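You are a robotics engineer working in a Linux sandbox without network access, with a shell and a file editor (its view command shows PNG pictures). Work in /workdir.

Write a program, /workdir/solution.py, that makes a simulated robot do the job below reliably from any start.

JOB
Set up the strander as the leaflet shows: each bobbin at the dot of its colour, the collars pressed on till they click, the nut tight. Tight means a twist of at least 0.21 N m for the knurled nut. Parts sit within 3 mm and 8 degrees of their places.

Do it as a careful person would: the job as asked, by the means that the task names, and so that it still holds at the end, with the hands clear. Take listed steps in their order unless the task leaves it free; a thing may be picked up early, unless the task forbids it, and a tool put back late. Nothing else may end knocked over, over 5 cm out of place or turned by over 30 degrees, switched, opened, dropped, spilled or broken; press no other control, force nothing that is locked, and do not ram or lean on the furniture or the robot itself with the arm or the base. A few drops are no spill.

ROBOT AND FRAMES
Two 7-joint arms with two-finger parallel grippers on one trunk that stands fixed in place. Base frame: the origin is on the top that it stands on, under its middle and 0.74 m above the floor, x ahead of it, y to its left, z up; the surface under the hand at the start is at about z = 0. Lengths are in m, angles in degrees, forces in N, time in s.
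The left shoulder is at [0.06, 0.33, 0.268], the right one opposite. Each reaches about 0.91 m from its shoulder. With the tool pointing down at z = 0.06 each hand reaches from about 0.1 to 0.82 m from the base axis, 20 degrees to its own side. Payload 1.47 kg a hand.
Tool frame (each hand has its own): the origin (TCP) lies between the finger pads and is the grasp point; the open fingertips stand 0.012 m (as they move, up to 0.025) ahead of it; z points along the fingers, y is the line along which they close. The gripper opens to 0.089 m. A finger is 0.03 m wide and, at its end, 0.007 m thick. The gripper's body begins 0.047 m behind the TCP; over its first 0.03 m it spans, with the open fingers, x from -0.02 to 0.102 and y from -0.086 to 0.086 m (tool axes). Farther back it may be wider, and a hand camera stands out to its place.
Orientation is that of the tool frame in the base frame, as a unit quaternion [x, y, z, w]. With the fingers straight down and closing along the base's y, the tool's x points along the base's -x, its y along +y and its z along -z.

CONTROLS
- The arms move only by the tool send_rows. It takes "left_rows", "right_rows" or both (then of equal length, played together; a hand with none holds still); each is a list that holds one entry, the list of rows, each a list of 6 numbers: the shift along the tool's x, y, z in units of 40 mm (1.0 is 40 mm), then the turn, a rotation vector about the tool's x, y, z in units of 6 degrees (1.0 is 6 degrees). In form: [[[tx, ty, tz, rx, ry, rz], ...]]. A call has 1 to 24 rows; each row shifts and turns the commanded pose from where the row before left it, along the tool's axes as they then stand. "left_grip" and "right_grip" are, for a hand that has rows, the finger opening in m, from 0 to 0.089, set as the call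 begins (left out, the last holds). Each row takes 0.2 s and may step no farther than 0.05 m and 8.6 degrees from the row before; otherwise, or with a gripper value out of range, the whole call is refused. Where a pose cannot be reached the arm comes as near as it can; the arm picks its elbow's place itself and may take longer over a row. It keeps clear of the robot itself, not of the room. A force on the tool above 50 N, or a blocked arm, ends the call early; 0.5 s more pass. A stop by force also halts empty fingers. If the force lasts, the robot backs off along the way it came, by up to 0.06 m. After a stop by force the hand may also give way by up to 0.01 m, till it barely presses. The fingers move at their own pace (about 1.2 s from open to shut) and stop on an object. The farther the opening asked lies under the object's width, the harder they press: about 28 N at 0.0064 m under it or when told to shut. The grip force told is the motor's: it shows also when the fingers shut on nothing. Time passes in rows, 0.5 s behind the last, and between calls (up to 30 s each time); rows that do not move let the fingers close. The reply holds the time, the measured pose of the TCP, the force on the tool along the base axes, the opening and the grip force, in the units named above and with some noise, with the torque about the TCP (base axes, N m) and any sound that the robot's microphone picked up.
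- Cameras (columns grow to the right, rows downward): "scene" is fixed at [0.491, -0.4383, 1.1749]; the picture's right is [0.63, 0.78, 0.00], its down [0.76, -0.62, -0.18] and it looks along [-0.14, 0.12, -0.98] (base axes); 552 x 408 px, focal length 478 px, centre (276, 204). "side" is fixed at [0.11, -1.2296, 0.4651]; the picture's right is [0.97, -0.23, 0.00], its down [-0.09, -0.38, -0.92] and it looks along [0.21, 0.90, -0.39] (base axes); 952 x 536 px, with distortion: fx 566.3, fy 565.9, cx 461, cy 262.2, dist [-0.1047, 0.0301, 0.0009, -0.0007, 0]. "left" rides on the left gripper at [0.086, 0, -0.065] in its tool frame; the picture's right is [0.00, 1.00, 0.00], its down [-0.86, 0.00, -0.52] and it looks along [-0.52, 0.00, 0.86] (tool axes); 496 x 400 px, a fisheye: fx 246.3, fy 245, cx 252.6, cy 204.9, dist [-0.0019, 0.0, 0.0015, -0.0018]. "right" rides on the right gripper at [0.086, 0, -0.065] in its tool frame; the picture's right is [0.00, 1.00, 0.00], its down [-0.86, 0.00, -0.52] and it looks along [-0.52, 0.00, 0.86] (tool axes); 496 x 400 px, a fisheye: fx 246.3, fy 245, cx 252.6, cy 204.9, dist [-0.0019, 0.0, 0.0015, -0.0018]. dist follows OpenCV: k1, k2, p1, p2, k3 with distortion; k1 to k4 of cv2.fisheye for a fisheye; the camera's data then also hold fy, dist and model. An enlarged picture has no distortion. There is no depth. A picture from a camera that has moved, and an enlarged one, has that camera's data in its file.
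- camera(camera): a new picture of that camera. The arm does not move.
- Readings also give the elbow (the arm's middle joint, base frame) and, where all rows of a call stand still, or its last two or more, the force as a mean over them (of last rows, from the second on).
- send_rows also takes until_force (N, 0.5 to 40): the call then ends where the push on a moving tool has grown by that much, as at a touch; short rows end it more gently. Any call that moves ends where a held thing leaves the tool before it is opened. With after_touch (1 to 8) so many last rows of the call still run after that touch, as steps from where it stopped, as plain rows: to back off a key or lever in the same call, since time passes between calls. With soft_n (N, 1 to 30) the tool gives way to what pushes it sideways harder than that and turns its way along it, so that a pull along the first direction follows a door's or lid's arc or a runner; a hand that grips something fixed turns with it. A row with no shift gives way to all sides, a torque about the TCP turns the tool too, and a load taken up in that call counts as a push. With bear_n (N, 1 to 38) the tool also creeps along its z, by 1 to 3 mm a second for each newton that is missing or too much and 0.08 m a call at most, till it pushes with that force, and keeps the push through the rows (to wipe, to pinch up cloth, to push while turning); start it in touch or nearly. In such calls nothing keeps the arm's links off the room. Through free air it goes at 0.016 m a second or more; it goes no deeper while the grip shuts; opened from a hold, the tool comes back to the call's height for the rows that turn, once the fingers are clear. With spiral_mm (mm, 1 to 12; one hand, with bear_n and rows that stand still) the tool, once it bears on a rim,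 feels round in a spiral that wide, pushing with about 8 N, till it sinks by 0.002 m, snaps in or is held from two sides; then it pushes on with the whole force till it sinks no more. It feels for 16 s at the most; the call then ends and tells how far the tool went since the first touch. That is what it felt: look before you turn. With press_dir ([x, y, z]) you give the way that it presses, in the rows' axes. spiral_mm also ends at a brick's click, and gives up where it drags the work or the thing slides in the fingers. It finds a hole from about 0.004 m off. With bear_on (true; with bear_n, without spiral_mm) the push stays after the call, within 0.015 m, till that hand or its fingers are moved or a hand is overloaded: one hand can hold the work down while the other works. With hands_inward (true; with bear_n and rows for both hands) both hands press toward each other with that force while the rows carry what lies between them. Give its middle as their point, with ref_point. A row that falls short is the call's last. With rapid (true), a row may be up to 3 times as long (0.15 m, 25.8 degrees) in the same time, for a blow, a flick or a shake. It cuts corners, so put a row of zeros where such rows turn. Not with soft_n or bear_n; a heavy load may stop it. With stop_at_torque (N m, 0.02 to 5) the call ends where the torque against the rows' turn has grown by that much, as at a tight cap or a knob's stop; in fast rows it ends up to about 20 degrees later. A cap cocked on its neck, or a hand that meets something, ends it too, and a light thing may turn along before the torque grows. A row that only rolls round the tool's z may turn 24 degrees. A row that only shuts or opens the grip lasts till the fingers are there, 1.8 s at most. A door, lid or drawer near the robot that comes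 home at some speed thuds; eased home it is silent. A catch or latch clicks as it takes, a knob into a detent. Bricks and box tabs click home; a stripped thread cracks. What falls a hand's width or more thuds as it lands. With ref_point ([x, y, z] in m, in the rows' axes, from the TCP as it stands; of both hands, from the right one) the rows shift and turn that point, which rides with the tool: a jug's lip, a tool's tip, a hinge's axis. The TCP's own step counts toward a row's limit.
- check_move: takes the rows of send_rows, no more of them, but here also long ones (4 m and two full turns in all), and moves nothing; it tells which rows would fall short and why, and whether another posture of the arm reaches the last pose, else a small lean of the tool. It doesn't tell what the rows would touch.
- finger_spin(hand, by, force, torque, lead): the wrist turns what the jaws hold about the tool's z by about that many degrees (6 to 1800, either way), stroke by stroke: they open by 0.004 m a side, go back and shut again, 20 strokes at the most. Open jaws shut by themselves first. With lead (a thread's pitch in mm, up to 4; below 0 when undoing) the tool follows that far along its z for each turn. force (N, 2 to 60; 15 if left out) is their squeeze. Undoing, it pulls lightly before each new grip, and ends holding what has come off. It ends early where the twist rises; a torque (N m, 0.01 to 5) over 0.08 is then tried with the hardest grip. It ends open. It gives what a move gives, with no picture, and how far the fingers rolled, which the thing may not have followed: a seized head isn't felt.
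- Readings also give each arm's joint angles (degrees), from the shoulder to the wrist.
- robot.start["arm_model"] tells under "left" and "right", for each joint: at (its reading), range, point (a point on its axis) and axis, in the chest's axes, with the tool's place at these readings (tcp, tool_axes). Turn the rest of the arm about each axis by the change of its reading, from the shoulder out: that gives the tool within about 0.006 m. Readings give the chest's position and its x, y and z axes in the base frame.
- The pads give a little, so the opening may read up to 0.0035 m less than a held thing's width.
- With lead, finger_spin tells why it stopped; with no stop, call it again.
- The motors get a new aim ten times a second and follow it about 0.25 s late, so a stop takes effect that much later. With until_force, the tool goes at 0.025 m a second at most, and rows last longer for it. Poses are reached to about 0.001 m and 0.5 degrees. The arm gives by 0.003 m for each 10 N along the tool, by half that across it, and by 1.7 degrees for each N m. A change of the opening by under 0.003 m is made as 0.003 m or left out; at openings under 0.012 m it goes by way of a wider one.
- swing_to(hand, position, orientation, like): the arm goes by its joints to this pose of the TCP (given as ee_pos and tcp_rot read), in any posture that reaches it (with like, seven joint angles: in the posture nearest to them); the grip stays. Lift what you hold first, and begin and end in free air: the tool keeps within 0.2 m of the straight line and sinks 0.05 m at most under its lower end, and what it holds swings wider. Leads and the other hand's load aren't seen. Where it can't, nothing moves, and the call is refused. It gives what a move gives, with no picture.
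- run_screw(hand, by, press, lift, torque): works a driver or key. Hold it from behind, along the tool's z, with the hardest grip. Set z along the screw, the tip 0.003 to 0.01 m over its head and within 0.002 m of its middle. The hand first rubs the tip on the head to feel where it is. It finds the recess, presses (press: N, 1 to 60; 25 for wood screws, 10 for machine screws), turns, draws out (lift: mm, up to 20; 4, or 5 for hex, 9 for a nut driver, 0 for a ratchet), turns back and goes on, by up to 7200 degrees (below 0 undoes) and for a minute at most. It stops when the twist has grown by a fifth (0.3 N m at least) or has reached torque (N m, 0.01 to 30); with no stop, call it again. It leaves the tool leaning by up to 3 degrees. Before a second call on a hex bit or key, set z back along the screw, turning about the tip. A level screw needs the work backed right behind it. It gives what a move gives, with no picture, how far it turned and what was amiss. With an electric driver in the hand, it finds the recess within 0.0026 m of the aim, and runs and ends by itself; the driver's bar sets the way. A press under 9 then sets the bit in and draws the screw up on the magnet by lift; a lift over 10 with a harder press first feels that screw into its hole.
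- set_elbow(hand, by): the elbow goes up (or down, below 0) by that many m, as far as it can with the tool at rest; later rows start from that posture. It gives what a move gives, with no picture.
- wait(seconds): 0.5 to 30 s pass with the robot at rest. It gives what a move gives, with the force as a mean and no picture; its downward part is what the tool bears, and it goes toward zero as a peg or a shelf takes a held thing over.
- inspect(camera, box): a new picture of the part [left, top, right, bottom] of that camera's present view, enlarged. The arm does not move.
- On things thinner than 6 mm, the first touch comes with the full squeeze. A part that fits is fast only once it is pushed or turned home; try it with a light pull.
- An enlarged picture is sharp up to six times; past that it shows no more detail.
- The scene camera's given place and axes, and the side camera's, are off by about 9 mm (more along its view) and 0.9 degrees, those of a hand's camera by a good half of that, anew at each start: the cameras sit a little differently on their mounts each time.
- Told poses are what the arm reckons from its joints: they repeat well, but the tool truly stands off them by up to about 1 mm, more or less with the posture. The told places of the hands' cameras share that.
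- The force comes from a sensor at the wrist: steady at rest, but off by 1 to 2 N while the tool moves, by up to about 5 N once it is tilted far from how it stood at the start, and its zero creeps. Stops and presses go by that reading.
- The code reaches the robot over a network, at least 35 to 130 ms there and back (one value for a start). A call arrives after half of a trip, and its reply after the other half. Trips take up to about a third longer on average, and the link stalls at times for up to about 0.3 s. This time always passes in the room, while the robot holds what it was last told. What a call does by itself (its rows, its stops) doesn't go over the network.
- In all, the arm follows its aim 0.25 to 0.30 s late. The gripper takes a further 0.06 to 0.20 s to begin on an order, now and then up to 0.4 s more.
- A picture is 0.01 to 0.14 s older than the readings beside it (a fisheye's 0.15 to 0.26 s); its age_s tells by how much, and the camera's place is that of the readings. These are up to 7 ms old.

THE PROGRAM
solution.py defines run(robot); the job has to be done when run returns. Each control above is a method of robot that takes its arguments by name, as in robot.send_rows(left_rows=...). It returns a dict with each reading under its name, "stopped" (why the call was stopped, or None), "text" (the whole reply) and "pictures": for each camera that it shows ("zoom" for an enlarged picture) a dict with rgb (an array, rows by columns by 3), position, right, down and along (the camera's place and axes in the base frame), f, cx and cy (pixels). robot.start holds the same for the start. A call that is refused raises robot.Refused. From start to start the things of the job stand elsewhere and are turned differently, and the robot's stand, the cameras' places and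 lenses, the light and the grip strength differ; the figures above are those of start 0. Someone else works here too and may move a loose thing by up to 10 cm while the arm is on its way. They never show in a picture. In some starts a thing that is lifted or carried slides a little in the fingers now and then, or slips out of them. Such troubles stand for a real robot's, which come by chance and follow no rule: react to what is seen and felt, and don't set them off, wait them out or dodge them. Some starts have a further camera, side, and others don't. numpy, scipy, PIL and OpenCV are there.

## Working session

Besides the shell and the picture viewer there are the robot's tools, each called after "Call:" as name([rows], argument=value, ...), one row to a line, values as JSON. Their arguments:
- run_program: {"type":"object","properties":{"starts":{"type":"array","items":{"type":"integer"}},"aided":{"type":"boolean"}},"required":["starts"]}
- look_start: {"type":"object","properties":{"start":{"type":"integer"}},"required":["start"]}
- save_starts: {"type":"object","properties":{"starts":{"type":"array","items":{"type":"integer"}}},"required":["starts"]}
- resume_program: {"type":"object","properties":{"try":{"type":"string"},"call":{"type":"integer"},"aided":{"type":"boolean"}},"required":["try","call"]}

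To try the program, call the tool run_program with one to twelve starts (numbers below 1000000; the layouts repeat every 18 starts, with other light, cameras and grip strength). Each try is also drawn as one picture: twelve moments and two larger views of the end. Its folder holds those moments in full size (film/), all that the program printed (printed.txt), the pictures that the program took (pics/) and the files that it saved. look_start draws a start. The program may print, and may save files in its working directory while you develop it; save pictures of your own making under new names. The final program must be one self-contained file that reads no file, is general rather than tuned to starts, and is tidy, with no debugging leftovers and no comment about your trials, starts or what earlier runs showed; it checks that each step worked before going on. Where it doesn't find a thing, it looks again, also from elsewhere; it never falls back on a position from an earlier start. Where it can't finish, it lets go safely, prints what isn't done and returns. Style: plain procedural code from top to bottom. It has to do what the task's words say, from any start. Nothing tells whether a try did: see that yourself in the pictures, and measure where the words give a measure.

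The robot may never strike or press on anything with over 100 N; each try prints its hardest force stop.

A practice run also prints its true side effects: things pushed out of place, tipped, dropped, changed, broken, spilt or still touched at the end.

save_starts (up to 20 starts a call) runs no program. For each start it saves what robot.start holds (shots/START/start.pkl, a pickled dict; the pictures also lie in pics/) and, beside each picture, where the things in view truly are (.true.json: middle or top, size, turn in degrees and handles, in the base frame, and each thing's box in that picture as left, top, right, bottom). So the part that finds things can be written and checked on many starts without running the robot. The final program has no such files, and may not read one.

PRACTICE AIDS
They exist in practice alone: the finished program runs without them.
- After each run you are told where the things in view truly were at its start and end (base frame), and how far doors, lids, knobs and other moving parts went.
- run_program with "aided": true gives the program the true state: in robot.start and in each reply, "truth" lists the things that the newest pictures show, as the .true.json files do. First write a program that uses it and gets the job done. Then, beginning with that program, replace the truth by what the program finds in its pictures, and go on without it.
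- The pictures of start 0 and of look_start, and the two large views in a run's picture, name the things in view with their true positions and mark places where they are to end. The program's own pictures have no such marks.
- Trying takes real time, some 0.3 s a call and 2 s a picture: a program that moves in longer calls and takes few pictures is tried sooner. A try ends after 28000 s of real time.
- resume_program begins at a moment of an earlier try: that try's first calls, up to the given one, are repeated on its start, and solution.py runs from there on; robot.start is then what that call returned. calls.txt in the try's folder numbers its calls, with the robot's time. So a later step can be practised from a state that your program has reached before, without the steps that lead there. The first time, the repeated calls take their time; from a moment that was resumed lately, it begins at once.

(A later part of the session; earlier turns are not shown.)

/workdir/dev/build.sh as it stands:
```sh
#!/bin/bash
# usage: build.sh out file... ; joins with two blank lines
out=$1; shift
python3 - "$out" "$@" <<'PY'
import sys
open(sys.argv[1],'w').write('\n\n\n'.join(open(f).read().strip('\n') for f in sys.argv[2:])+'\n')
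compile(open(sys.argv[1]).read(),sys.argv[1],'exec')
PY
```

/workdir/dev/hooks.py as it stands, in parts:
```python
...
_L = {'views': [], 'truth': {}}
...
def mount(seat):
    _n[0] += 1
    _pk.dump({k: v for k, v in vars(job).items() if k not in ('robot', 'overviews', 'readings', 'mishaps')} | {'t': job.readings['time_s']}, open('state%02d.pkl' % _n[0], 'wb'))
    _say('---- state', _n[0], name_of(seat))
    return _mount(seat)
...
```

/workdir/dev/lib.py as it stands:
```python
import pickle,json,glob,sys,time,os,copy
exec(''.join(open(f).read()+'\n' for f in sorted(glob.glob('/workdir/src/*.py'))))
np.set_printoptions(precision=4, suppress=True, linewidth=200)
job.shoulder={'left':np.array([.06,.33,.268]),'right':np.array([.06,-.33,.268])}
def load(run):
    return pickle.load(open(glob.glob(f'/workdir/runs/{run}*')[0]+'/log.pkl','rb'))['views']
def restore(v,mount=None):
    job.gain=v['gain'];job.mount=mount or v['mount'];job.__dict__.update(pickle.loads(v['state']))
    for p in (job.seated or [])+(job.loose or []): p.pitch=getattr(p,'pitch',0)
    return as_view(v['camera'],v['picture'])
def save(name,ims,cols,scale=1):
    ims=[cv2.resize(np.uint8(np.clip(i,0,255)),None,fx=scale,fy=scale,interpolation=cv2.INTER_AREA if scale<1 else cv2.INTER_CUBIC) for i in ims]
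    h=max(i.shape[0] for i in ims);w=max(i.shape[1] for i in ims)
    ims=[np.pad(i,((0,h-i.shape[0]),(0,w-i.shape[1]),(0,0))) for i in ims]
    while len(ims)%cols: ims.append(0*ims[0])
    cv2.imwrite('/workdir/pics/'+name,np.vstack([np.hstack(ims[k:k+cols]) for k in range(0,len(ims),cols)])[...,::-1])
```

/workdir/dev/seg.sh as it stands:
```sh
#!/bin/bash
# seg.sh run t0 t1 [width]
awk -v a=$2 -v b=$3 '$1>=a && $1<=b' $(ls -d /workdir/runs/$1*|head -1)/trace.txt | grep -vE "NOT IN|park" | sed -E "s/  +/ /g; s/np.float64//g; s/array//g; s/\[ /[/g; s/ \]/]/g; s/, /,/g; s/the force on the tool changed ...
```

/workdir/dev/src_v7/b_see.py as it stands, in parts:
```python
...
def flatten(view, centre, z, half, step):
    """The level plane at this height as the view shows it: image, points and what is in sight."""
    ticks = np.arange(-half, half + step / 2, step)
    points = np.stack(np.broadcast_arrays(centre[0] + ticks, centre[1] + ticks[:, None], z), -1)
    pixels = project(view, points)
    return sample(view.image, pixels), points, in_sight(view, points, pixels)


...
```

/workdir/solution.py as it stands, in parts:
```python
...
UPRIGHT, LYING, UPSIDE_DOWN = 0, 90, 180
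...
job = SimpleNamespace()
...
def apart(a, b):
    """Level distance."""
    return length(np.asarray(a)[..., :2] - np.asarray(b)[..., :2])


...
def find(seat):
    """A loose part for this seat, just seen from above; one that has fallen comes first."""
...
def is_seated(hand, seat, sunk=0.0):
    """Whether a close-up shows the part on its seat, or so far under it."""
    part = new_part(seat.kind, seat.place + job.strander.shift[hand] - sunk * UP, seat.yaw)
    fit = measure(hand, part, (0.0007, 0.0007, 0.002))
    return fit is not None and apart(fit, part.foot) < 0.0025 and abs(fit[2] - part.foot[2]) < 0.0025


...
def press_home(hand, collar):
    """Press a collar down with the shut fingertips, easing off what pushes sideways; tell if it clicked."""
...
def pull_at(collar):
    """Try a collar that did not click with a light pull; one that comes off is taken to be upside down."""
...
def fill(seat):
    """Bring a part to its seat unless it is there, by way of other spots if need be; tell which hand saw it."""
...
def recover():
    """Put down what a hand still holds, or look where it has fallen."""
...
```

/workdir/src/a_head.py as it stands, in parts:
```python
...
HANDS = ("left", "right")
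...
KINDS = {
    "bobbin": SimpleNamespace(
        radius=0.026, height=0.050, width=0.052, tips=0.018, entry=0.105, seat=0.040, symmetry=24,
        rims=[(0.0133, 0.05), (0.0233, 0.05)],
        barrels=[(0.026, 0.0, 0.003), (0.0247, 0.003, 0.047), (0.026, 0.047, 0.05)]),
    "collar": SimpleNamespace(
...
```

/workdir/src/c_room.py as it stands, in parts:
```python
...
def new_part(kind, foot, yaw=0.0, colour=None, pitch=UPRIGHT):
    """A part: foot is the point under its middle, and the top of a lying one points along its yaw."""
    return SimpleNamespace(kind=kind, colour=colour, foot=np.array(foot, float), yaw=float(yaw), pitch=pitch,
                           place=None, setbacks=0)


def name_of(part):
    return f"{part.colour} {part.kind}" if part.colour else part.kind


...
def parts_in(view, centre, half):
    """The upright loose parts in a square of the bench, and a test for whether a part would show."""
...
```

```bash
cd /workdir; dev/seg.sh 042 1513 1580 220 | head -70; grep -E "pose_in|plan_righting|set_down|SETBACK|DONE|check_grip" runs/042_start227/trace.txt | cut -c1-250
```

```text
1513.3 recover 
1513.3 ---- state 1 collar
1514.5 send_ r 2 [0.3688 -0.1731 0.1932 -14.8196 0.4987] F [-0.2,0.0,-0.3] w 0.0 
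1515.9 send_ r 4 [0.4017 -0.182 0.234 -15.2875 -0.0526] F [0.0,-0.1,-0.2] w 0.0 
1516.7 send_ r 1 [0.4017 -0.1821 0.2339 -15.2875 -0.0526] F [0.0,0.0,-0.2] w 0.0 
1517.8 picture 0 inspect right
1517.8 measure ('collar',([-0.3,0.1,-0.9]),(15.0),0.98)
1517.8 is_seated ('collar',np.True_)
1518.8 send_ r 1 {'right_grip': 0.0} [0.4017 -0.1821 0.2339 -15.2875 -0.0526] F [0.0,0.0,-0.2] w 0.0 
1520.5 send_ r 4 [0.3689 -0.1738 0.1932 -15.1739 -0.0531] F [0.1,-0.2,-0.1] w 0.0 
1521.4 set_e r {'by': 0.15} [0.3688 -0.1737 0.1931 -15.2875 -0.0526] F [0.0,-0.1,0.0] w 0.0 ['right hand out of reach,approached as far as the arm can: row 1']
1522.4 send_ r 2 [0.3687 -0.1738 0.1527 -15.2875 -0.0526] F [0.0,-0.3,0.0] w 0.0 
1523.2 send_ r 1 [0.3685 -0.1737 0.1365 -15.1739 -0.0531] F [0.0,-0.1,-0.3] w 0.0 
1524.4 send_ r 3 {'bear_n': 10} [0.3699 -0.1731 0.1311 -15.1744 0.0605] F [-5.1,-2.4,14.3] w 0.0 
1525.6 send_ r 3 {'bear_n': 18} [0.3697 -0.1734 0.1311 -15.1737 0.3257] F [-3.8,-2.2,17.1] w 0.0 
1526.8 send_ r 3 {'bear_n': 25} [0.3697 -0.1734 0.131 -15.1731 0.4242] F [-6.8,-2.1,25.4] w 0.0 
1528.0 send_ r 3 {'bear_n': 30} [0.3696 -0.1734 0.131 -15.1732 0.5529] F [-6.7,-3.3,31.0] w 0.0 
1529.2 send_ r 3 {'bear_n': 34} [0.3697 -0.1733 0.131 -15.1744 0.4696] F [-5.0,-3.4,33.5] w 0.0 
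1530.4 send_ r 3 {'bear_n': 38} [0.3696 -0.1734 0.131 -15.1723 0.6514] F [-5.2,-1.2,36.7] w 0.0 
1531.2 send_ r 1 [0.3637 -0.1762 0.1319 -15.1751 0.1893] F [0.1,-0.2,-0.2] w 0.0 
1532.0 send_ r 1 [0.369 -0.1732 0.1527 -15.1746 0.2575] F [0.1,-0.2,-0.3] w 0.0 
1532.0 press_home 
1533.5 send_ r 1 {'right_grip': 0.034} [0.3695 -0.1733 0.1529 -15.1746 0.2575] F [0.0,-0.1,-0.3] w 0.0341 
1534.6 send_ r 2 [0.3691 -0.1739 0.155 -15.1741 -0.1136] F [-0.1,-0.1,-0.2] w 0.0341 
1535.4 send_ r 1 [0.3691 -0.174 0.1548 -15.1741 -0.1136] F [-0.1,-0.1,-0.2] w 0.0341 
1536.2 send_ r 1 [0.3684 -0.1741 0.1407 -15.1741 -0.2272] F [0.0,-0.1,-0.3] w 0.0341 
1537.6 send_ r 4 {'until_force': 6} [0.369 -0.1741 0.1207 -15.1739 -0.2121] F [0.3,-0.1,0.0] w 0.0341 
1538.8 send_ r 1 {'right_grip': 0.016} [0.3687 -0.1741 0.1204 -15.1741 -0.2272] F [0.5,0.8,0.0] w 0.0239 
1541.2 send_ r 9 {'until_force': 5,'soft_n': 2} [0.3684 -0.1742 0.1285 -15.1739 -0.2121] F [0.2,-0.2,-0.4] w 0.0239 
1542.0 send_ r 1 [0.3682 -0.1741 0.1551 -15.1741 -0.1136] F [0.2,-0.2,0.0] w 0.0239 
1542.0 SETBACK in mount the collar does not click this way up
1545.9 send_ r 12 [0.399 -0.0491 0.1002 60.1581 -0.6683] F [0.0,-0.4,-0.2] w 0.0239 
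1546.7 send_ r 1 [0.4001 -0.05 0.0949 60.0013 -0.5116] F [0.4,-0.1,-0.1] w 0.0239 
1547.8 send_ r 2 [0.3994 -0.0502 0.0496 60.0018 -0.5689] F [0.1,-0.1,0.0] w 0.0239 
1550.2 send_ r 9 {'until_force': 5,'soft_n': 2} [0.3992 -0.0506 0.0296 60.0018 -0.5689] F [0.3,-0.4,0.4] w 0.0239 ["row 9 (right hand): TOUCH
1550.2 lower 0.2 mm
1551.4 send_ r 1 {'right_grip': 0.034} [0.3992 -0.0506 0.0295 60.0018 -0.5689] F [0.2,-0.5,-0.2] w 0.0341 
1552.6 send_ r 2 [0.3995 -0.0502 0.095 60.0013 -0.5116] F [0.1,-0.3,0.0] w 0.0341 
1552.6 set_down ('collar',180)
1552.6 recover 
1552.6 ---- state 2 collar
1553.5 send_ r 1 [0.3987 -0.0505 0.1219 60.0013 -0.5116] F [0.1,-0.3,-0.2] w 0.0341 
1555.3 send_ r 6 [0.3867 -0.1443 0.2335 60.0015 0.0154] F [0.0,-0.2,-0.1] w 0.0341 
1556.1 send_ r 1 [0.3867 -0.1443 0.2335 60.1004 -0.0836] F [0.1,-0.1,-0.1] w 0.0341 
1557.2 picture 1 inspect right
1557.2 measure ('collar',None,None,0.49)
1557.2 is_seated ('collar',False)
1559.5 send_ r 7 [0.4131 -0.0286 0.1531 60.0005 -0.3397] F [-0.1,-0.2,0.0] w 0.0341 
1560.3 send_ r 1 [0.4125 -0.0295 0.1375 60.1001 -0.2401] F [-0.1,-0.4,0.1] w 0.0341 
1561.5 picture 2 inspect right
1561.5 pose_in ('collar','sure 0.67',([0.3993,-0.0493,0.]),180,0,'TRUE',[('locking coll',[0.399,-0.049,0.008],180)])
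1561.5 find ('collar',([0.3993,-0.0493,0.]),180)
1561.5 plan_righting ('collar',([0.3993,-0.0493,0.]),180,120,'right','cost 5.9',([180.,-115.]),'to',(([0.4 ,-0.05,0.]),90,300.0))
1567.3 send_ r 1 {'right_grip': 0.034} [0.4123 -0.0296 0.1375 60.0009 -0.2404] F [0.1,-0.3,0.0] w 0.0341 
1568.5 send_ r 3 [0.4217 -0.019 0.135 47.8456 6.4119] F [-0.1,-0.5,0.0] w 0.0341 
1569.8 send_ r 3 [0.434 -0.0066 0.1274 30.1205 16.1259] F [-0.5,-0.6,-0.2] w 0.0341 
1571.0 send_ r 3 [0.4399 -0. 0.1206 11.8894 26.1394] F [-0.7,-0.9,-0.1] w 0.0341 
1572.2 send_ r 3 [0.4372 0.0019 0.1137 -6.127 35.5616] F [-0.9,-1.1,-0.5] w 0.0341 
1573.4 send_ r 3 [0.4272 -0.0046 0.1074 -24.0695 45.6327] F [-0.1,-1.6,0.2] w 0.0341 
1574.5 send_ r 2 [0.4161 -0.0123 0.102 -35.7177 52.0102] F [-0.3,-1.7,0.0] w 0.0341 
1575.5 send_ r 2 [0.4039 -0.0219 0.098 -47.9038 58.4481] F [0.0,-1.8,-0.1] w 0.0341 
1576.5 send_ r 2 [0.3897 -0.0323 0.0929 -60.114 65.2671] F [0.1,-1.9,-0.2] w 0.0341 
1577.2 send_ r 1 [0.3899 -0.0323 0.0907 -60.0357 65.2927] F [0.5,-2.2,-0.1] w 0.0341 
1578.3 picture 3 inspect right
1578.3 measure ('collar',([-0.3,-0.3,0.]),(120.0),0.75)
1579.3 send_ r 1 [0.3899 -0.0323 0.0909 -60.114 65.2671] F [0.4,-2.0,0.2] w 0.0341 
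1542.0 SETBACK in mount the collar does not click this way up
1552.6 set_down ('collar', 180)
1561.5 pose_in ('collar', 'sure 0.67', array([ 0.3993, -0.0493,  0.    ]), 180, 0, 'TRUE', [('locking coll', [0.399, -0.049, 0.008], 180)])
1561.5 plan_righting ('collar', array([ 0.3993, -0.0493,  0.    ]), 180, 120, 'right', 'cost 5.9', array([ 180., -115.]), 'to', (array([ 0.4 , -0.05,  0.  ]), 90, 300.0))
1607.9 set_down ('collar', 90)
1621.7 pose_in ('collar', 'sure 0.56', array([ 0.399 , -0.0511,  0.    ]), 90, 301, 'TRUE', [('locking coll', [0.398, -0.051, 0.012], 90)])
1621.7 plan_righting ('collar', array([ 0.399 , -0.0511,  0.    ]), 90, 301, 'right', 'cost 1.7', array([ 0., 65.]), 'to', (array([ 0.4 , -0.05,  0.  ]), 0, 300.0))
1656.4 set_down ('collar', 0)
1711.7 pose_in ('collar', 'sure 0.73', array([ 0.3994, -0.0509,  0.    ]), 0, 0, 'TRUE', [('locking coll', [0.4, -0.05, 0.008], 0)])
1761.5 check_grip ('collar', array([-0.6, -0.5, -0.3,  0. ]), 0.77, [('true-believed (tool)', array([-0.1, -0.5, -0.2]), 0)])
1781.0 mount ==== DONE collar
1807.4 check_grip ('plate', array([ 0.8, -0. , -0.3,  0.1]), 0.83, [('true-believed (tool)', array([ 0.1, -0.6, -0.1]), 0)])
1817.2 check_grip ('plate', array([ 1.1, -0.2, -0.5,  0.2]), 0.81, [('true-believed (tool)', array([-0.3, -0.1, -1.1]), 0)])
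1828.5 mount ==== DONE plate
1861.7 check_grip ('nut', array([0.1, 0.3, 0.7, 0. ]), 0.86, [('true-believed (tool)', array([-1. ,  0.6,  0.6]), 0)])
2047.5 mount ==== DONE nut
2072.7 check_grip ('bridge', array([ 0.2,  0.6, -0.2, -0. ]), 0.97, [('true-believed (tool)', array([-0.2, -0.1,  0. ]), 0)])
2085.1 check_grip ('bridge', array([-0.2,  0.8,  0. , -0.1]), 0.96, [('true-believed (tool)', array([-0.4,  0. , -0.6]), 1)])
2095.6 mount ==== DONE bridge
2119.7 check_grip ('die', array([ 0.3,  0.1, -0.9,  0. ]), 0.77, [('true-believed (tool)', array([-0.3, -0.3, -0.3]), 0)])
2128.7 mount ==== DONE die
```

```bash
cd /workdir; cat > dev/z_exp8.py <<'E'
def prepare():
    vars(job).update(_pk.load(open('/workdir/dev/resume112.pkl', 'rb')))
def withdraw(): pass
def _tilts(kind):
    return [(t['name'][:6], t['centre'], t['tilt']) for t in _L['views'][-1]['truth'] if kind in t['name'] and t['centre'][2] > 0.03]
def _do(seat):
    for _ in range(4):
        try:
            recover(); mount(seat); return
        except job.mishaps as e:
            seat.setbacks += 1; print('again', e)
def assemble():
    seat = [s for s in job.steps[0] if s.colour == 'yellow'][0]
    find(seat).pitch = UPSIDE_DOWN
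    _do(seat)
    print(_tilts('bobbin'))
    collar = [s for s in job.steps[1] if apart(s.place, seat.place) < 0.001][0]
    hand = fill(collar)
    print('clicks on a flipped bobbin:', press_home(hand, collar), _tilts('collar'))
    try:
        pull_at(collar); print('fast', job.readings['time_s'])
    except Setback as e:
        print(e)
    print(is_seated(hand, collar), _tilts('collar'))
E
dev/build.sh solution.py src/*.py dev/hooks.py dev/z_exp8.py
```

```text
(no output)
```

Call:
resume_program(try="033_start112", call=100, aided=true)

```text
start 112: the program ran to its end; ended at 482 s after 308 calls; force stops 1, the hardest at 51 N; side effects: none; picture: runs/043_start112/film.png
truly, at the start (base frame, m): red core bobbin middle [0.464, 0.332, 0.025], turned -177.0 degrees; blue core bobbin middle [0.182, 0.145, 0.025], turned -166.0 degrees; yellow core bobbin middle [0.237, 0.234, 0.025], turned 106.0 degrees; green core bobbin middle [0.433, 0.424, 0.025], turned 148.0 degrees; brown core bobbin middle [0.283, 0.373, 0.025], turned 121.0 degrees; white core bobbin middle [0.381, 0.301, 0.025], turned -33.0 degrees; lay plate middle [0.434, -0.216, 0.009], turned -86.0 degrees; die bridge middle [0.277, -0.42, 0.008], turned -160.0 degrees; closing die middle [0.432, -0.116, 0.011], turned -4.0 degrees; locking collar middle [0.211, -0.176, 0.008], turned -157.0 degrees; locking collar middle [0.21, -0.222, 0.008], turned 178.0 degrees; locking collar middle [0.315, -0.313, 0.008], turned 160.0 degrees; locking collar middle [0.413, -0.055, 0.008], turned 44.0 degrees; locking collar middle [0.351, -0.24, 0.008], turned 160.0 degrees; locking collar middle [0.267, -0.313, 0.008], turned -126.0 degrees; knurled nut middle [0.552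, -0.318, 0.011], turned -36.0 degrees
truly, at the end (base frame, m): red core bobbin middle [0.464, 0.332, 0.025], turned -177.0 degrees; blue core bobbin middle [0.177, 0.142, 0.025], turned -167.0 degrees; yellow core bobbin middle [0.099, 0.151, 0.025], turned 16.0 degrees; green core bobbin middle [0.433, 0.424, 0.025], turned 148.0 degrees; brown core bobbin middle [0.283, 0.373, 0.025], turned 121.0 degrees; white core bobbin middle [0.381, 0.301, 0.025], turned -33.0 degrees; lay plate middle [0.434, -0.216, 0.009], turned -86.0 degrees; die bridge middle [0.277, -0.42, 0.008], turned -160.0 degrees; closing die middle [0.432, -0.116, 0.011], turned -4.0 degrees; locking collar middle [0.211, -0.176, 0.008], turned -157.0 degrees; locking collar middle [0.21, -0.222, 0.008], turned 178.0 degrees; locking collar middle [0.315, -0.313, 0.008], turned 160.0 degrees; locking collar middle [0.413, -0.055, 0.008], turned 44.0 degrees; locking collar middle [0.369, -0.026, 0.099], turned 161.0 degrees; locking collar middle [0.267, -0.313, 0.008], turned -126.0 degrees; knurled nut middle [0.552, -0.318, 0.011], turned -36.0 degrees
again the left hand was stopped in row 2 (left hand): the force on the tool passed its limit at 51 N (the readings are from after the stop); the commanded pose is now the measured one
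again the fingers met something beside the yellow bobbin
again something is in the way of the yellow bobbin
again the left hand falls short
[]
clicks on a flipped bobbin: True [('lockin', [0.369, -0.026, 0.1], 0)]
fast 480.8
True [('lockin', [0.369, -0.026, 0.099], 0)]
The strander is set up.
real 309 s, robot 482 s
```

```bash
cd /workdir; grep -nE "plan_righting|set_down|SETBACK|pose_in|take |find " runs/043_start112/trace.txt | cut -c1-260; J=1 dev/seg.sh 043 195 262 210
```

```text
19: 163.3 find ('yellow bobbin', array([0.2389, 0.2346, 0.    ]), 0)
27: 167.7 pose_in ('yellow bobbin', 'sure 0.72', array([0.2383, 0.2342, 0.    ]), 180, 0, 'TRUE', [('yellow core ', [0.237, 0.234, 0.025], 0)])
28: 167.7 find ('yellow bobbin', array([0.2383, 0.2342, 0.    ]), 180)
29: 167.7 plan_righting ('yellow bobbin', array([0.2383, 0.2342, 0.    ]), 180, 60, 'left', 'cost 8.5', array([  0., 155.]), 'to', (array([0.2 , 0.25, 0.  ]), 90, 60.0))
49: 192.6 take ('yellow bobbin', array([ -0.0065,   0.0002,   0.0114,   0.3356, 154.7847]))
63: 206.1 SETBACK in set_down the left hand was stopped in row 2 (left hand): the force on the tool passed its limit at 51 N (the readings are from after the stop); the commanded pose is now the measured one
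64: 206.1 SETBACK in mount the left hand was stopped in row 2 (left hand): the force on the tool passed its limit at 51 N (the readings are from after the stop); the commanded pose is now the measured one
85: 227.9 set_down ('yellow bobbin', 180)
105: 244.6 pose_in ('yellow bobbin', 'sure 0.68', array([0.151 , 0.1991, 0.    ]), 180, 0, 'TRUE', [('yellow core ', [0.15, 0.201, 0.025], 0)])
106: 244.6 find ('yellow bobbin', array([0.151 , 0.1991, 0.    ]), 180)
107: 244.6 plan_righting ('yellow bobbin', array([0.151 , 0.1991, 0.    ]), 180, 30, 'left', 'cost 6.7', array([ 180., -115.]), 'to', (array([0.1 , 0.15, 0.  ]), 90, 30.0))
126: 267.7 SETBACK in take the fingers met something beside the yellow bobbin
127: 267.7 SETBACK in mount the fingers met something beside the yellow bobbin
150: 289.1 pose_in ('yellow bobbin', 'sure 0.72', array([0.1515, 0.2002, 0.    ]), 180, 0, 'TRUE', [('yellow core ', [0.15, 0.201, 0.025], 0)])
151: 289.1 find ('yellow bobbin', array([0.1515, 0.2002, 0.    ]), 180)
152: 289.1 plan_righting ('yellow bobbin', array([0.1515, 0.2002, 0.    ]), 180, 270, 'left', 'cost 6.7', array([  0., 155.]), 'to', (array([0.1 , 0.15, 0.  ]), 90, 210.0))
169: 313.0 take ('yellow bobbin', array([ -0.0072,   0.0002,   0.0123,   0.0267, 155.0918]))
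185: 327.6 SETBACK in set_down something is in the way of the yellow bobbin
186: 327.6 SETBACK in mount something is in the way of the yellow bobbin
208: 350.6 set_down ('yellow bobbin', 180)
231: 370.7 pose_in ('yellow bobbin', 'sure 0.76', array([0.0998, 0.1495, 0.    ]), 180, 0, 'TRUE', [('yellow core ', [0.099, 0.151, 0.025], 0)])
232: 370.7 find ('yellow bobbin', array([0.0998, 0.1495, 0.    ]), 180)
233: 370.7 plan_righting ('yellow bobbin', array([0.0998, 0.1495, 0.    ]), 180, 30, 'left', 'cost 5.6', array([ 180., -115.]), 'to', (array([0.1 , 0.15, 0.  ]), 90, 30.0))
244: 385.4 SETBACK in take the left hand falls short
245: 385.4 SETBACK in mount the left hand falls short
287: 432.3 find ('collar', array([ 0.3512, -0.2407,  0.    ]), 0)
300: 446.1 take ('collar', array([ 0.    , -0.0002,  0.0291, 15.1743,  0.0454]))
 196.3 send_ l 3 [0.2219 0.2391 0.1044 60.061 9.4451] F [0.4,0.1,-2.4] w 0.0512 J [21,-61,27,180,16,60,86] 
 197.3 set_e l {'by': 0.15} [0.2219 0.2387 0.1048 60.0578 9.2891] F [0.5,-0.4,-2.0] w 0.0512 J [30,-58,13,180,2,58,96] ['left hand out of reach,approached as far as the arm can: row 1']
 198.3 send_ l 2 [0.2147 0.2383 0.1051 60.0961 23.1899] F [0.3,-0.2,-2.2] w 0.0512 J [34,-53,28,178,1,60,110] 
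 199.4 set_e l {'by': 0.15} [0.2144 0.2378 0.105 60.0221 23.0071] F [-0.2,-0.4,-2.3] w 0.0512 J [45,-50,13,177,-13,61,120] ['left hand out of reach,approached as far as the arm can: row 1']
 200.3 send_ l 2 [0.2073 0.2379 0.1045 60.1868 37.1176] F [0.4,-0.6,-2.7] w 0.0512 J [46,-37,26,173,-16,65,134] 
 201.3 set_e l {'by': 0.15} [0.2071 0.238 0.1048 60.2131 36.9194] F [0.3,-0.5,-2.4] w 0.0512 J [55,-36,16,172,-22,67,139] ['left hand out of reach,approached as far as the arm can: row 1']
 202.3 send_ l 2 [0.2001 0.2376 0.1023 60.2122 50.818] F [0.3,-0.5,-2.6] w 0.0512 J [53,-19,26,166,-26,73,153] 
 203.2 set_e l {'by': 0.15} [0.2001 0.2379 0.1022 60.2838 50.6519] F [0.2,-0.4,-2.6] w 0.0512 J [53,-19,26,166,-26,73,152] ['left hand out of reach,approached as far as the arm can: row 1']
 204.1 send_ l 2 [0.1926 0.2386 0.0975 60.3858 64.7426] F [0.1,-0.9,-2.3] w 0.0512 J [52,0,32,158,-32,83,168] 
 204.9 send_ l 1 [0.1927 0.2387 0.0976 60.4167 64.6589] F [0.3,-0.7,-2.5] w 0.0512 J [52,0,32,158,-32,83,168] 
 206.1 send_ l 2 [0.1933 0.237 0.0612 60.595 62.5566] F [1.0,-0.1,0.5] w 0.0512 J [60,7,22,158,-36,76,174] ['row 2 (left hand): the force on the tool passed its limit at 51 N (the readings are from after the st
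 206.1 SETBACK in set_down the left hand was row 2 (left hand): the force on the tool passed its limit at 51 N (the readings are from after the stop)
 206.1 SETBACK in mount the left hand was row 2 (left hand): the force on the tool passed its limit at 51 N (the readings are from after the stop)
 208.2 send_ l 1 [0.1934 0.2367 0.0975 60.3603 62.7664] F [0.2,-0.7,-2.5] w 0.0512 J [60,-2,24,159,-31,81,166] 
 209.4 send_ l 3 [0.2127 0.2152 0.1008 49.2342 54.8447] F [-0.6,-0.9,-2.4] w 0.0512 J [61,-13,23,164,-35,73,155] 
 210.7 send_ l 3 [0.2358 0.183 0.1278 33.0623 42.8083] F [-1.3,-1.6,-2.2] w 0.0512 J [63,-34,14,170,-37,63,130] 
 211.8 send_ l 3 [0.2477 0.1576 0.1548 16.495 30.7309] F [-1.1,-1.6,-2.6] w 0.0512 J [67,-48,-1,172,-38,58,104] 
 213.0 send_ l 3 [0.2452 0.1422 0.1498 0.226 18.8681] F [-0.6,-1.5,-1.9] w 0.0512 J [70,-50,-16,171,-36,53,80] 
 214.0 set_e l {'by': 0.15} [0.2457 0.1423 0.1502 0.3769 18.8875] F [-0.5,-1.6,-2.0] w 0.0512 J [61,-49,-5,172,-27,49,73] ['left hand out of reach,approached as far as the arm can: row 1']
 215.2 send_ l 3 [0.2298 0.1397 0.1367 -16.1144 6.797] F [0.1,-0.7,-1.7] w 0.0512 J [67,-46,-18,170,-22,51,51] 
 216.2 set_e l {'by': 0.15} [0.2303 0.1397 0.1363 -15.984 6.9048] F [-0.1,-0.7,-2.0] w 0.0512 J [56,-44,-6,170,-11,49,43] ['left hand out of reach,approached as far as the arm can: row 1']
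 217.1 send_ l 2 [0.2137 0.1468 0.1028 -27.2976 -1.3597] F [0.5,-0.1,-1.9] w 0.0512 J [60,-37,-13,170,-10,48,30] 
 218.1 send_ l 2 [0.195 0.1579 0.1031 -38.0827 -9.3995] F [1.1,0.0,-2.1] w 0.0512 J [64,-34,-16,167,-8,55,19] 
 219.0 set_e l {'by': 0.15} [0.1948 0.1584 0.1032 -38.1847 -9.2513] F [1.1,0.1,-2.2] w 0.0512 J [64,-34,-16,167,-8,56,19] ['left hand out of reach,approached as far as the arm can: row 1']
 219.9 send_ l 2 [0.1737 0.1745 0.1034 -48.9217 -17.4391] F [1.3,0.2,-2.2] w 0.0512 J [68,-32,-16,165,-8,63,11] 
 220.8 set_e l {'by': 0.15} [0.1739 0.1747 0.1036 -48.8987 -17.4952] F [1.2,0.3,-2.5] w 0.0512 J [68,-32,-16,165,-8,63,11] ['left hand out of reach,approached as far as the arm can: row 1']
 221.9 send_ l 2 [0.1532 0.1939 0.1033 -59.9326 -25.5251] F [1.1,0.4,-2.2] w 0.0512 J [71,-29,-15,164,-8,70,4] 
 222.7 send_ l 1 [0.1532 0.1939 0.1032 -59.9546 -25.5809] F [1.4,0.7,-2.4] w 0.0512 J [71,-29,-15,164,-8,70,4] 
 223.7 send_ l 2 [0.153 0.1951 0.058 -59.9326 -25.5251] F [1.1,0.9,-2.4] w 0.0512 J [71,-20,-16,167,-8,58,3] 
 225.8 send_ l 8 {'until_force': 5,'soft_n': 2} [0.153 0.1949 0.0389 -59.9546 -25.5809] F [1.3,1.1,-2.3] w 0.0512 J [71,-15,-16,168,-7,53,2] ["row 8 (left hand): TOUCH
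 225.8 lower 0.3 mm
 227.0 send_ l 1 {'left_grip': 0.062} [0.153 0.1949 0.0389 -59.9546 -25.5809] F [1.3,0.9,-0.5] w 0.0617 J [71,-15,-16,168,-7,53,2] 
 227.9 send_ l 2 [0.153 0.1955 0.1036 -60.045 -25.1662] F [1.5,0.9,-0.5] w 0.0617 J [70,-30,-13,164,-7,70,4] 
 227.9 set_down ('yellow bobbin',180)
 227.9 recover 
 227.9 ---- state 2 yellow bobbin
 229.2 send_ l 3 [0.1805 0.1614 0.1183 -56.3489 -22.4556] F [1.1,0.8,-0.8] w 0.0617 J [69,-24,-14,158,-6,69,4] 
 230.4 send_ l 3 [0.2228 0.1133 0.1456 -50.4492 -17.599] F [0.9,0.2,-0.2] w 0.0617 J [68,-18,-14,148,-4,68,6] 
 231.7 send_ l 4 [0.2674 0.0678 0.1976 -45.0646 -12.6222] F [0.9,0.6,-0.5] w 0.0617 J [66,-14,-14,135,-2,72,8] 
 232.7 send_ l 2 [0.2992 0.0386 0.1976 -41.3772 -9.5495] F [0.8,0.1,-0.4] w 0.0617 J [65,-9,-14,130,-1,68,10] 
 233.7 send_ l 2 [0.3314 0.0105 0.1978 -37.742 -6.6693] F [0.5,-0.5,-0.2] w 0.0617 J [64,-3,-15,124,1,65,11] 
 234.7 send_ l 2 [0.3646 -0.0175 0.1829 -33.8622 -3.2616] F [0.2,0.2,-0.8] w 0.0617 J [63,4,-15,120,2,60,13] 
 235.7 send_ l 2 [0.3993 -0.0434 0.1826 -30.0178 0.1107] F [-0.1,-0.5,0.3] w 0.0617 J [62,9,-15,114,3,57,16] 
 236.4 send_ l 1 [0.3986 -0.0431 0.1826 -30.1286 0.251] F [0.3,-0.2,-0.2] w 0.0617 J [62,9,-15,114,3,57,16] 
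 237.5 picture 3 inspect left
 237.5 measure ('bobbin',None,None,0.27)
 237.5 is_seated ('yellow bobbin',False)
 241.8 send_ l 16 [0.1618 0.1791 0.1536 -60.1002 0.2974] F [0.6,-0.1,0.2] w 0.0617 J [67,-66,-12,174,-11,72,6] 
 242.8 set_e l {'by': 0.15} [0.1621 0.1791 0.1536 -60.0012 0.1412] F [0.2,-0.5,-0.4] w 0.0617 J [57,-65,-1,174,-1,71,-3] ['left hand out of reach,approached as far as the arm can: row 1']
 243.5 send_ l 1 [0.1622 0.1795 0.1511 -60.0014 0.0992] F [0.2,-0.3,0.0] w 0.0617 J [57,-65,-1,174,-2,70,-3] 
 244.6 picture 4 inspect left
 244.6 pose_in ('yellow bobbin','sure 0.68',([0.151 ,0.1991,0.]),180,0,'TRUE',[('yellow core ',[0.15,0.201,0.025],0)])
 244.6 find ('yellow bobbin',([0.151 ,0.1991,0.]),180)
 244.6 plan_righting ('yellow bobbin',([0.151 ,0.1991,0.]),180,30,'left','cost 6.7',([180.,-115.]),'to',(([0.1 ,0.15,0.]),90,30.0))
 250.3 send_ l 1 {'left_grip': 0.062} [0.1622 0.1795 0.1512 -60.0014 0.0992] F [0.3,-0.3,0.0] w 0.0617 J [57,-65,-1,174,-2,70,-3] 
 251.5 send_ l 3 [0.1843 0.1512 0.151 -71.2523 7.9324] F [0.3,-0.3,-0.5] w 0.0617 J [58,-62,-7,176,-4,59,-14] 
 252.7 send_ l 3 [0.2121 0.1206 0.1514 -87.9764 20.3741] F [0.1,-1.0,0.4] w 0.0617 J [61,-59,-22,177,-7,44,-37] 
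 253.6 set_e l {'by': 0.15} [0.2117 0.1201 0.1513 -87.8689 20.2028] F [0.4,-0.8,0.3] w 0.0617 J [57,-58,-17,177,-1,44,-41] ['left hand out of reach,approached as far as the arm can: row 1']
 254.8 send_ l 3 [0.2231 0.1131 0.1647 254.983 32.7433] F [1.0,-1.1,0.5] w 0.0617 J [62,-57,-37,174,0,44,-68] 
 256.0 set_e l {'by': 0.15} [0.223 0.1125 0.1651 255.2384 32.4879] F [0.8,-1.0,0.5] w 0.0617 J [42,-50,-11,173,30,49,-89] ['left hand out of reach,approached as far as the arm can: row 1']
 257.0 send_ l 2 [0.22 0.1225 0.1877 243.8633 40.7482] F [1.3,-0.9,0.3] w 0.0617 J [43,-47,-22,168,29,60,-104] 
 257.9 set_e l {'by': 0.15} [0.2199 0.1223 0.1877 243.8066 40.7144] F [1.2,-0.8,0.8] w 0.0617 J [38,-45,-17,167,33,62,-108] ['left hand out of reach,approached as far as the arm can: row 1']
 258.9 send_ l 2 [0.2076 0.1439 0.1943 232.7986 48.6792] F [2.1,-0.5,0.5] w 0.0617 J [38,-40,-27,163,30,73,-122] 
 260.1 set_e l {'by': 0.15} [0.2076 0.1439 0.1936 232.7189 48.4767] F [1.9,-0.3,0.8] w 0.0617 J [12,-35,-2,161,41,82,-133] ['left hand out of reach,approached as far as the arm can: row 1']
 261.3 send_ l 2 [0.1875 0.173 0.1914 221.3475 57.0894] F [2.4,0.0,1.1] w 0.0617 J [13,-25,-9,158,34,92,-146] 
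```

View /workdir/runs/043_start112/film.png

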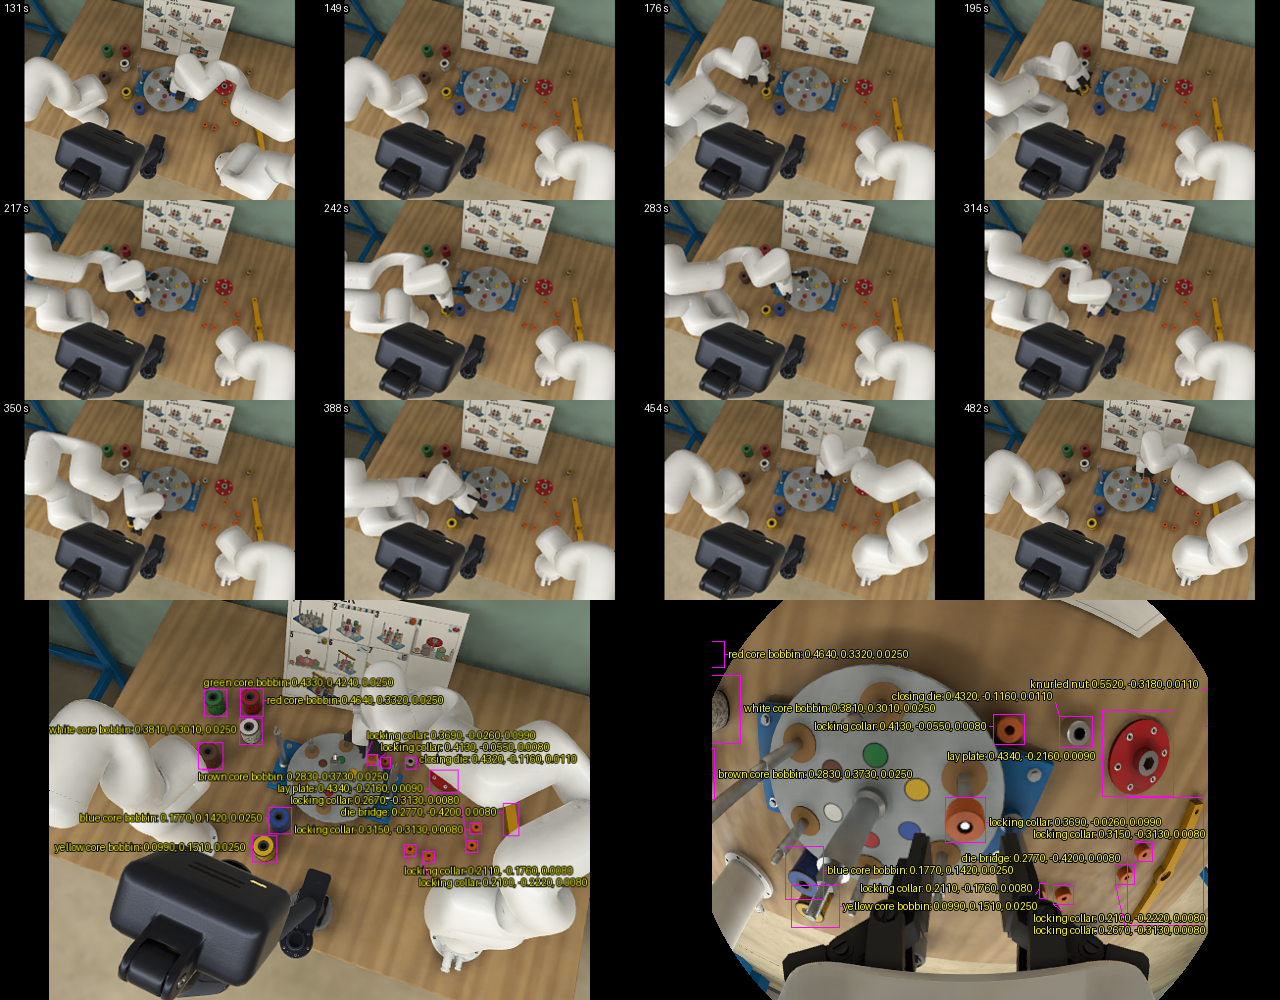

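```bash
cd /workdir; python3 - <<'E'
exec(open('/workdir/dev/lib.py').read())
V=load('043')
for i,v in enumerate(V[:12]):
    restore(v);print(i,v['by'][-3:],[(name_of(p),p.foot[:2].round(3).tolist()) for p in job.loose if p.kind=='bobbin'])
s=pickle.load(open('/workdir/runs/043_start112/state02.pkl','rb'));print([(name_of(p),p.foot[:2].round(3).tolist()) for p in s['loose']])
save('m.png',[restore(V[0]).image],1)
E
J=1 dev/seg.sh 043 262 270 210; J=1 dev/seg.sh 043 320 328 210;  J=1 dev/seg.sh 043 378 386 260
```

```text
0 ['g', 'look_at', 'take_picture'] [('blue bobbin', [0.183, 0.145]), ('yellow bobbin', [0.237, 0.234]), ('red bobbin', [0.466, 0.331]), ('white bobbin', [0.383, 0.299]), ('green bobbin', [0.431, 0.419]), ('brown bobbin', [0.283, 0.369])]
1 ['find', 'examine', 'close_up'] [('yellow bobbin', [0.239, 0.235]), ('brown bobbin', [0.283, 0.373]), ('red bobbin', [0.466, 0.331]), ('white bobbin', [0.383, 0.299]), ('green bobbin', [0.431, 0.419])]
2 ['measure', 'part_close_up', 'close_up'] [('brown bobbin', [0.283, 0.373]), ('red bobbin', [0.466, 0.331]), ('white bobbin', [0.383, 0.299]), ('green bobbin', [0.431, 0.419]), ('yellow bobbin', [0.238, 0.234])]
3 ['measure', 'part_close_up', 'close_up'] [('brown bobbin', [0.283, 0.373]), ('red bobbin', [0.466, 0.331]), ('white bobbin', [0.383, 0.299]), ('green bobbin', [0.431, 0.419]), ('yellow bobbin', [0.15, 0.2])]
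4 ['find', 'examine', 'close_up'] [('brown bobbin', [0.283, 0.373]), ('red bobbin', [0.466, 0.331]), ('white bobbin', [0.383, 0.299]), ('green bobbin', [0.431, 0.419]), ('yellow bobbin', [0.15, 0.2])]
5 ['measure', 'part_close_up', 'close_up'] [('brown bobbin', [0.283, 0.373]), ('red bobbin', [0.466, 0.331]), ('white bobbin', [0.383, 0.299]), ('green bobbin', [0.431, 0.419]), ('yellow bobbin', [0.151, 0.199])]
6 ['measure', 'part_close_up', 'close_up'] [('brown bobbin', [0.283, 0.373]), ('red bobbin', [0.466, 0.331]), ('white bobbin', [0.383, 0.299]), ('green bobbin', [0.431, 0.419]), ('yellow bobbin', [0.15, 0.2])]
7 ['find', 'examine', 'close_up'] [('brown bobbin', [0.283, 0.373]), ('red bobbin', [0.466, 0.331]), ('white bobbin', [0.383, 0.299]), ('green bobbin', [0.431, 0.419]), ('yellow bobbin', [0.15, 0.2])]
8 ['measure', 'part_close_up', 'close_up'] [('brown bobbin', [0.283, 0.373]), ('red bobbin', [0.466, 0.331]), ('white bobbin', [0.383, 0.299]), ('green bobbin', [0.431, 0.419]), ('yellow bobbin', [0.151, 0.2])]
9 ['measure', 'part_close_up', 'close_up'] [('brown bobbin', [0.283, 0.373]), ('red bobbin', [0.466, 0.331]), ('white bobbin', [0.383, 0.299]), ('green bobbin', [0.431, 0.419]), ('yellow bobbin', [0.1, 0.15])]
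10 ['find', 'examine', 'close_up'] [('brown bobbin', [0.283, 0.373]), ('red bobbin', [0.466, 0.331]), ('white bobbin', [0.383, 0.299]), ('green bobbin', [0.431, 0.419]), ('yellow bobbin', [0.1, 0.15])]
11 ['g', 'look_at', 'take_picture'] [('brown bobbin', [0.283, 0.373]), ('red bobbin', [0.466, 0.331]), ('white bobbin', [0.383, 0.299]), ('green bobbin', [0.431, 0.419]), ('yellow bobbin', [0.1, 0.149])]
[('brown bobbin', [0.283, 0.373]), ('plate', [0.434, -0.213]), ('die', [0.432, -0.116]), ('red bobbin', [0.466, 0.331]), ('white bobbin', [0.383, 0.299]), ('collar', [0.212, -0.175]), ('collar', [0.212, -0.221]), ('collar', [0.35, -0.238]), ('collar', [0.415, -0.055]), ('bridge', [0.275, -0.419]), ('collar', [0.313, -0.314]), ('collar', [0.265, -0.314]), ('nut', [0.55, -0.32]), ('green bobbin', [0.431, 0.419]), ('yellow bobbin', [0.15, 0.2])]
 262.4 send_ l 3 [0.1631 0.2063 0.0991 210.2178 65.3894] F [3.4,0.6,1.1] w 0.0617 J [14,2,-12,156,30,84,-169] 
 263.2 send_ l 1 [0.1632 0.2053 0.0963 210.2577 65.1022] F [3.3,0.4,1.2] w 0.0617 J [15,3,-11,156,30,84,-169] 
 264.2 picture 5 inspect left
 264.2 measure ('yellow bobbin',([-1.4,1.1,0.]),(30.0),0.59)
 265.2 send_ l 1 [0.1615 0.2067 0.0963 210.4104 65.1117] F [3.4,0.4,1.1] w 0.0617 J [14,2,-12,156,30,84,-169] 
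 267.7 send_ l 14 {'until_force': 6} [0.1612 0.2068 0.0605 210.3769 65.153] F [3.3,0.2,2.2] w 0.0617 J [14,11,-10,156,33,78,-174] ["row 10 (left hand): TOUCH
 267.7 SETBACK in take the fingers met something beside the yellow bobbin
 267.7 SETBACK in mount the fingers met something beside the yellow bobbin
 267.7 recover 
 267.7 ---- state 3 yellow bobbin
 268.6 send_ l 1 [0.1609 0.2065 0.0855 210.0792 64.7667] F [3.2,0.6,0.5] w 0.0617 J [14,4,-11,156,31,82,-170] 
 320.9 set_e l {'by': 0.15} [0.1635 0.0831 0.1047 232.5736 31.5031] F [1.3,-0.4,-1.6] w 0.0515 J [66,-35,-20,174,33,38,-105] ['left hand out of reach,approached as far as the arm can: row 1']
 321.9 send_ l 2 [0.1466 0.0975 0.1046 224.9034 42.7351] F [2.1,-0.3,-1.3] w 0.0515 J [67,-34,-34,174,35,46,-123] 
 323.1 set_e l {'by': 0.15} [0.1475 0.0977 0.104 224.9569 43.013] F [2.0,-0.1,-1.3] w 0.0515 J [44,-28,-8,172,50,55,-134] ['left hand out of reach,approached as far as the arm can: row 1']
 324.1 send_ l 2 [0.1286 0.1237 0.1015 217.7005 54.0899] F [2.0,0.5,-1.1] w 0.0515 J [42,-20,-18,170,46,67,-150] 
 325.0 send_ l 2 [0.1113 0.1563 0.0979 210.1247 65.4052] F [3.1,0.6,-0.5] w 0.0515 J [40,-5,-24,165,41,78,-165] 
 325.8 send_ l 1 [0.111 0.1561 0.0978 210.0397 65.3202] F [3.1,0.5,-0.8] w 0.0515 J [40,-5,-24,165,41,78,-165] 
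 326.7 send_ l 2 [0.1108 0.1556 0.0534 210.0541 65.0881] F [2.5,2.0,6.1] w 0.0515 J [41,8,-22,163,48,74,-176] 
 327.6 send_ l 9 {'until_force': 5,'soft_n': 2} [0.1109 0.1558 0.0532 209.8574 64.9656] F [3.0,0.5,-0.8] w 0.0515 J [41,8,-22,163,48,74,-176] ["row 2 (left hand): TOUCH
 327.6 lower 20.0 mm
 327.6 SETBACK in set_down something is in the way of the yellow bobbin
 327.6 SETBACK in mount something is in the way of the yellow bobbin
 378.3 send_ l 3 [0.1222 0.0957 0.1485 -71.3962 8.0535] F [0.0,-0.5,-0.1] w 0.062 J [68,-53,9,173,9,52,-2] 
 379.4 send_ l 3 [0.1346 0.0579 0.1373 -88.109 20.03] F [0.3,-1.1,0.2] w 0.062 J [73,-49,-1,178,9,32,-23] 
 381.5 send_ l 3 [0.1394 0.0461 0.1269 254.8936 32.6296] F [0.7,-0.9,0.5] w 0.062 J [53,-44,19,177,65,34,-88] 
 382.4 set_e l {'by': 0.15} [0.1393 0.0462 0.1269 254.8874 32.4753] F [0.6,-1.0,0.5] w 0.062 J [53,-44,19,177,65,34,-87] ['left hand out of reach,approached as far as the arm can: row 1']
 383.1 send_ l 2 [0.139 0.047 0.127 254.5223 32.8593] F [0.6,-0.8,0.7] w 0.062 J [53,-44,18,177,65,35,-88] ["left hand out of reach,approached as far as the arm can: row 1 (row 1: the arm would meet the robot's body; short by 0.004 m and 6.0 degrees)"]
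 383.9 send_ l 2 [0.139 0.0469 0.127 254.4302 32.7672] F [0.6,-0.7,0.6] w 0.062 J [53,-44,18,177,65,35,-88] ["left hand out of reach,approached as far as the arm can: row 1 (row 1: the arm would meet the robot's body; short by 0.006 m and 7.0 degrees)"]
 384.6 send_ l 2 [0.139 0.0469 0.127 254.5223 32.8593] F [0.5,-0.8,0.6] w 0.062 J [53,-44,18,177,65,35,-88] ["left hand out of reach,approached as far as the arm can: row 1 (row 1: the arm would meet the robot's body; short by 0.006 m and 7.0 degrees)"]
 385.4 send_ l 2 [0.139 0.0469 0.127 254.4302 32.7672] F [0.7,-0.7,0.6] w 0.062 J [53,-44,18,177,65,35,-88] ["left hand out of reach,approached as far as the arm can: row 1 (row 1: the arm would meet the robot's body; short by 0.006 m and 7.0 degrees)"]
 385.4 SETBACK in take the left hand falls short
 385.4 SETBACK in mount the left hand falls short
 385.4 plan ('collar',([0.3501,-0.2377,0.]),'right','cost 0.7',([15.,0.]),'to',([0.369 ,-0.0264,0.091]))
```

View /workdir/pics/m.png

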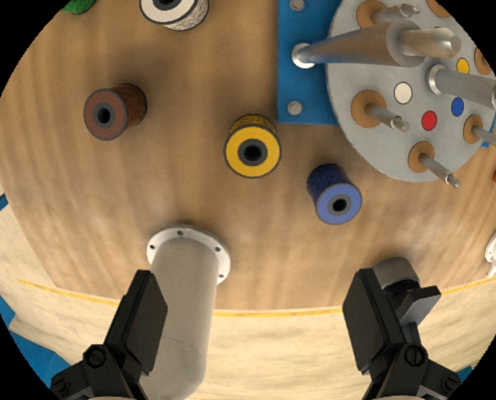

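```bash
cd /workdir; cat > dev/t27.py <<'E'
# parts_in on logged overviews with truth: misses and false finds of all kinds
exec(open('/workdir/dev/lib.py').read())
from multiprocessing import Pool
def work(run):
    V=load(run);out=[];crops=[];tot=0
    for i,v in enumerate(V):
        if 'take_picture' not in v['by'] or not v['truth'] or v['camera'] not in HANDS or 'look_at' not in v['by']: continue
        view=restore(v)
        found,ws=parts_in(view,view.position+0.2*view.axes[:,2],0.33)
        T=[(t,t['name'].split()[-1]) for t in v['truth'] if t['name'].split()[-1] in KINDS]
        for t,kind in T:
            if t['tilt'] or t['foot_top_z'][0]>0.002: continue
            p=new_part(kind,np.array(t['centre'])*(1,1,0),t['yaw'])
            if not ws(p): continue
            tot+=1
            if not any(f.kind==kind and apart(f.foot,p.foot)<0.02 for f in found):
                out.append(f"{i}:MISS {t['name'][:9]}");crops.append(flatten(view,p.foot,KINDS[kind].height,.05,.001)[0])
        for f in found:
            if not any(kind==f.kind and apart(t['centre'],f.foot)<0.02 and t['name'].startswith(f.colour or '') for t,kind in T):
                out.append(f"{i}:FALSE {name_of(f)}");c=flatten(view,f.foot,KINDS[f.kind].height,.05,.001)[0];c[:4]=(255,0,255);crops.append(c)
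    return run,tot,out,crops
runs=[d.split('/')[-1] for d in sorted(glob.glob('/workdir/runs/02[3-9]*')+glob.glob('/workdir/runs/03[2-9]*')+glob.glob('/workdir/runs/04*')) if os.path.exists(d+'/log.pkl') and '024_start4' not in d]
with Pool(2) as p: R=p.map(work,runs,1)
print(sum(r[1] for r in R))
for r in R:
    if r[2]: print(r[:3])
save('m.png',sum([r[3] for r in R],[])[:120],12)
E
OMP_NUM_THREADS=1 timeout 570 python3 dev/t27.py 2>&1 | tail -40 | cut -c1-400
```

```text
968
('024_start1', 69, ['18:FALSE die'])
('024_start10', 46, ['20:MISS yellow co'])
('024_start11', 55, ['67:MISS knurled n'])
('024_start13', 65, ['23:FALSE die', '24:FALSE die', '27:FALSE die'])
('024_start14', 69, ['18:FALSE die'])
('024_start16', 49, ['44:MISS knurled n', '68:MISS knurled n', '72:MISS knurled n'])
('024_start3', 51, ['16:FALSE nut', '27:MISS brown cor', '28:MISS brown cor'])
('024_start6', 55, ['16:MISS green cor', '20:MISS brown cor'])
('024_start8', 49, ['20:MISS yellow co'])
('025_start24', 51, ['16:MISS green cor', '20:MISS blue core'])
('025_start27', 40, ['24:MISS brown cor', '37:MISS blue core', '37:MISS green cor', '38:MISS yellow co', '50:MISS brown cor', '50:FALSE die', '51:MISS brown cor', '53:FALSE die'])
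('025_start28', 65, ['18:MISS blue core', '18:FALSE brown bobbin'])
('025_start29', 113, ['18:MISS blue core', '43:FALSE die', '58:MISS brown cor', '58:FALSE die', '139:FALSE collar', '208:MISS knurled n', '217:FALSE collar'])
('032_start123', 49, ['30:MISS white cor'])
('041_start112', 7, ['0:MISS blue core'])
('042_start227', 8, ['11:MISS knurled n', '12:MISS knurled n'])
('043_start112', 8, ['0:MISS blue core'])
```

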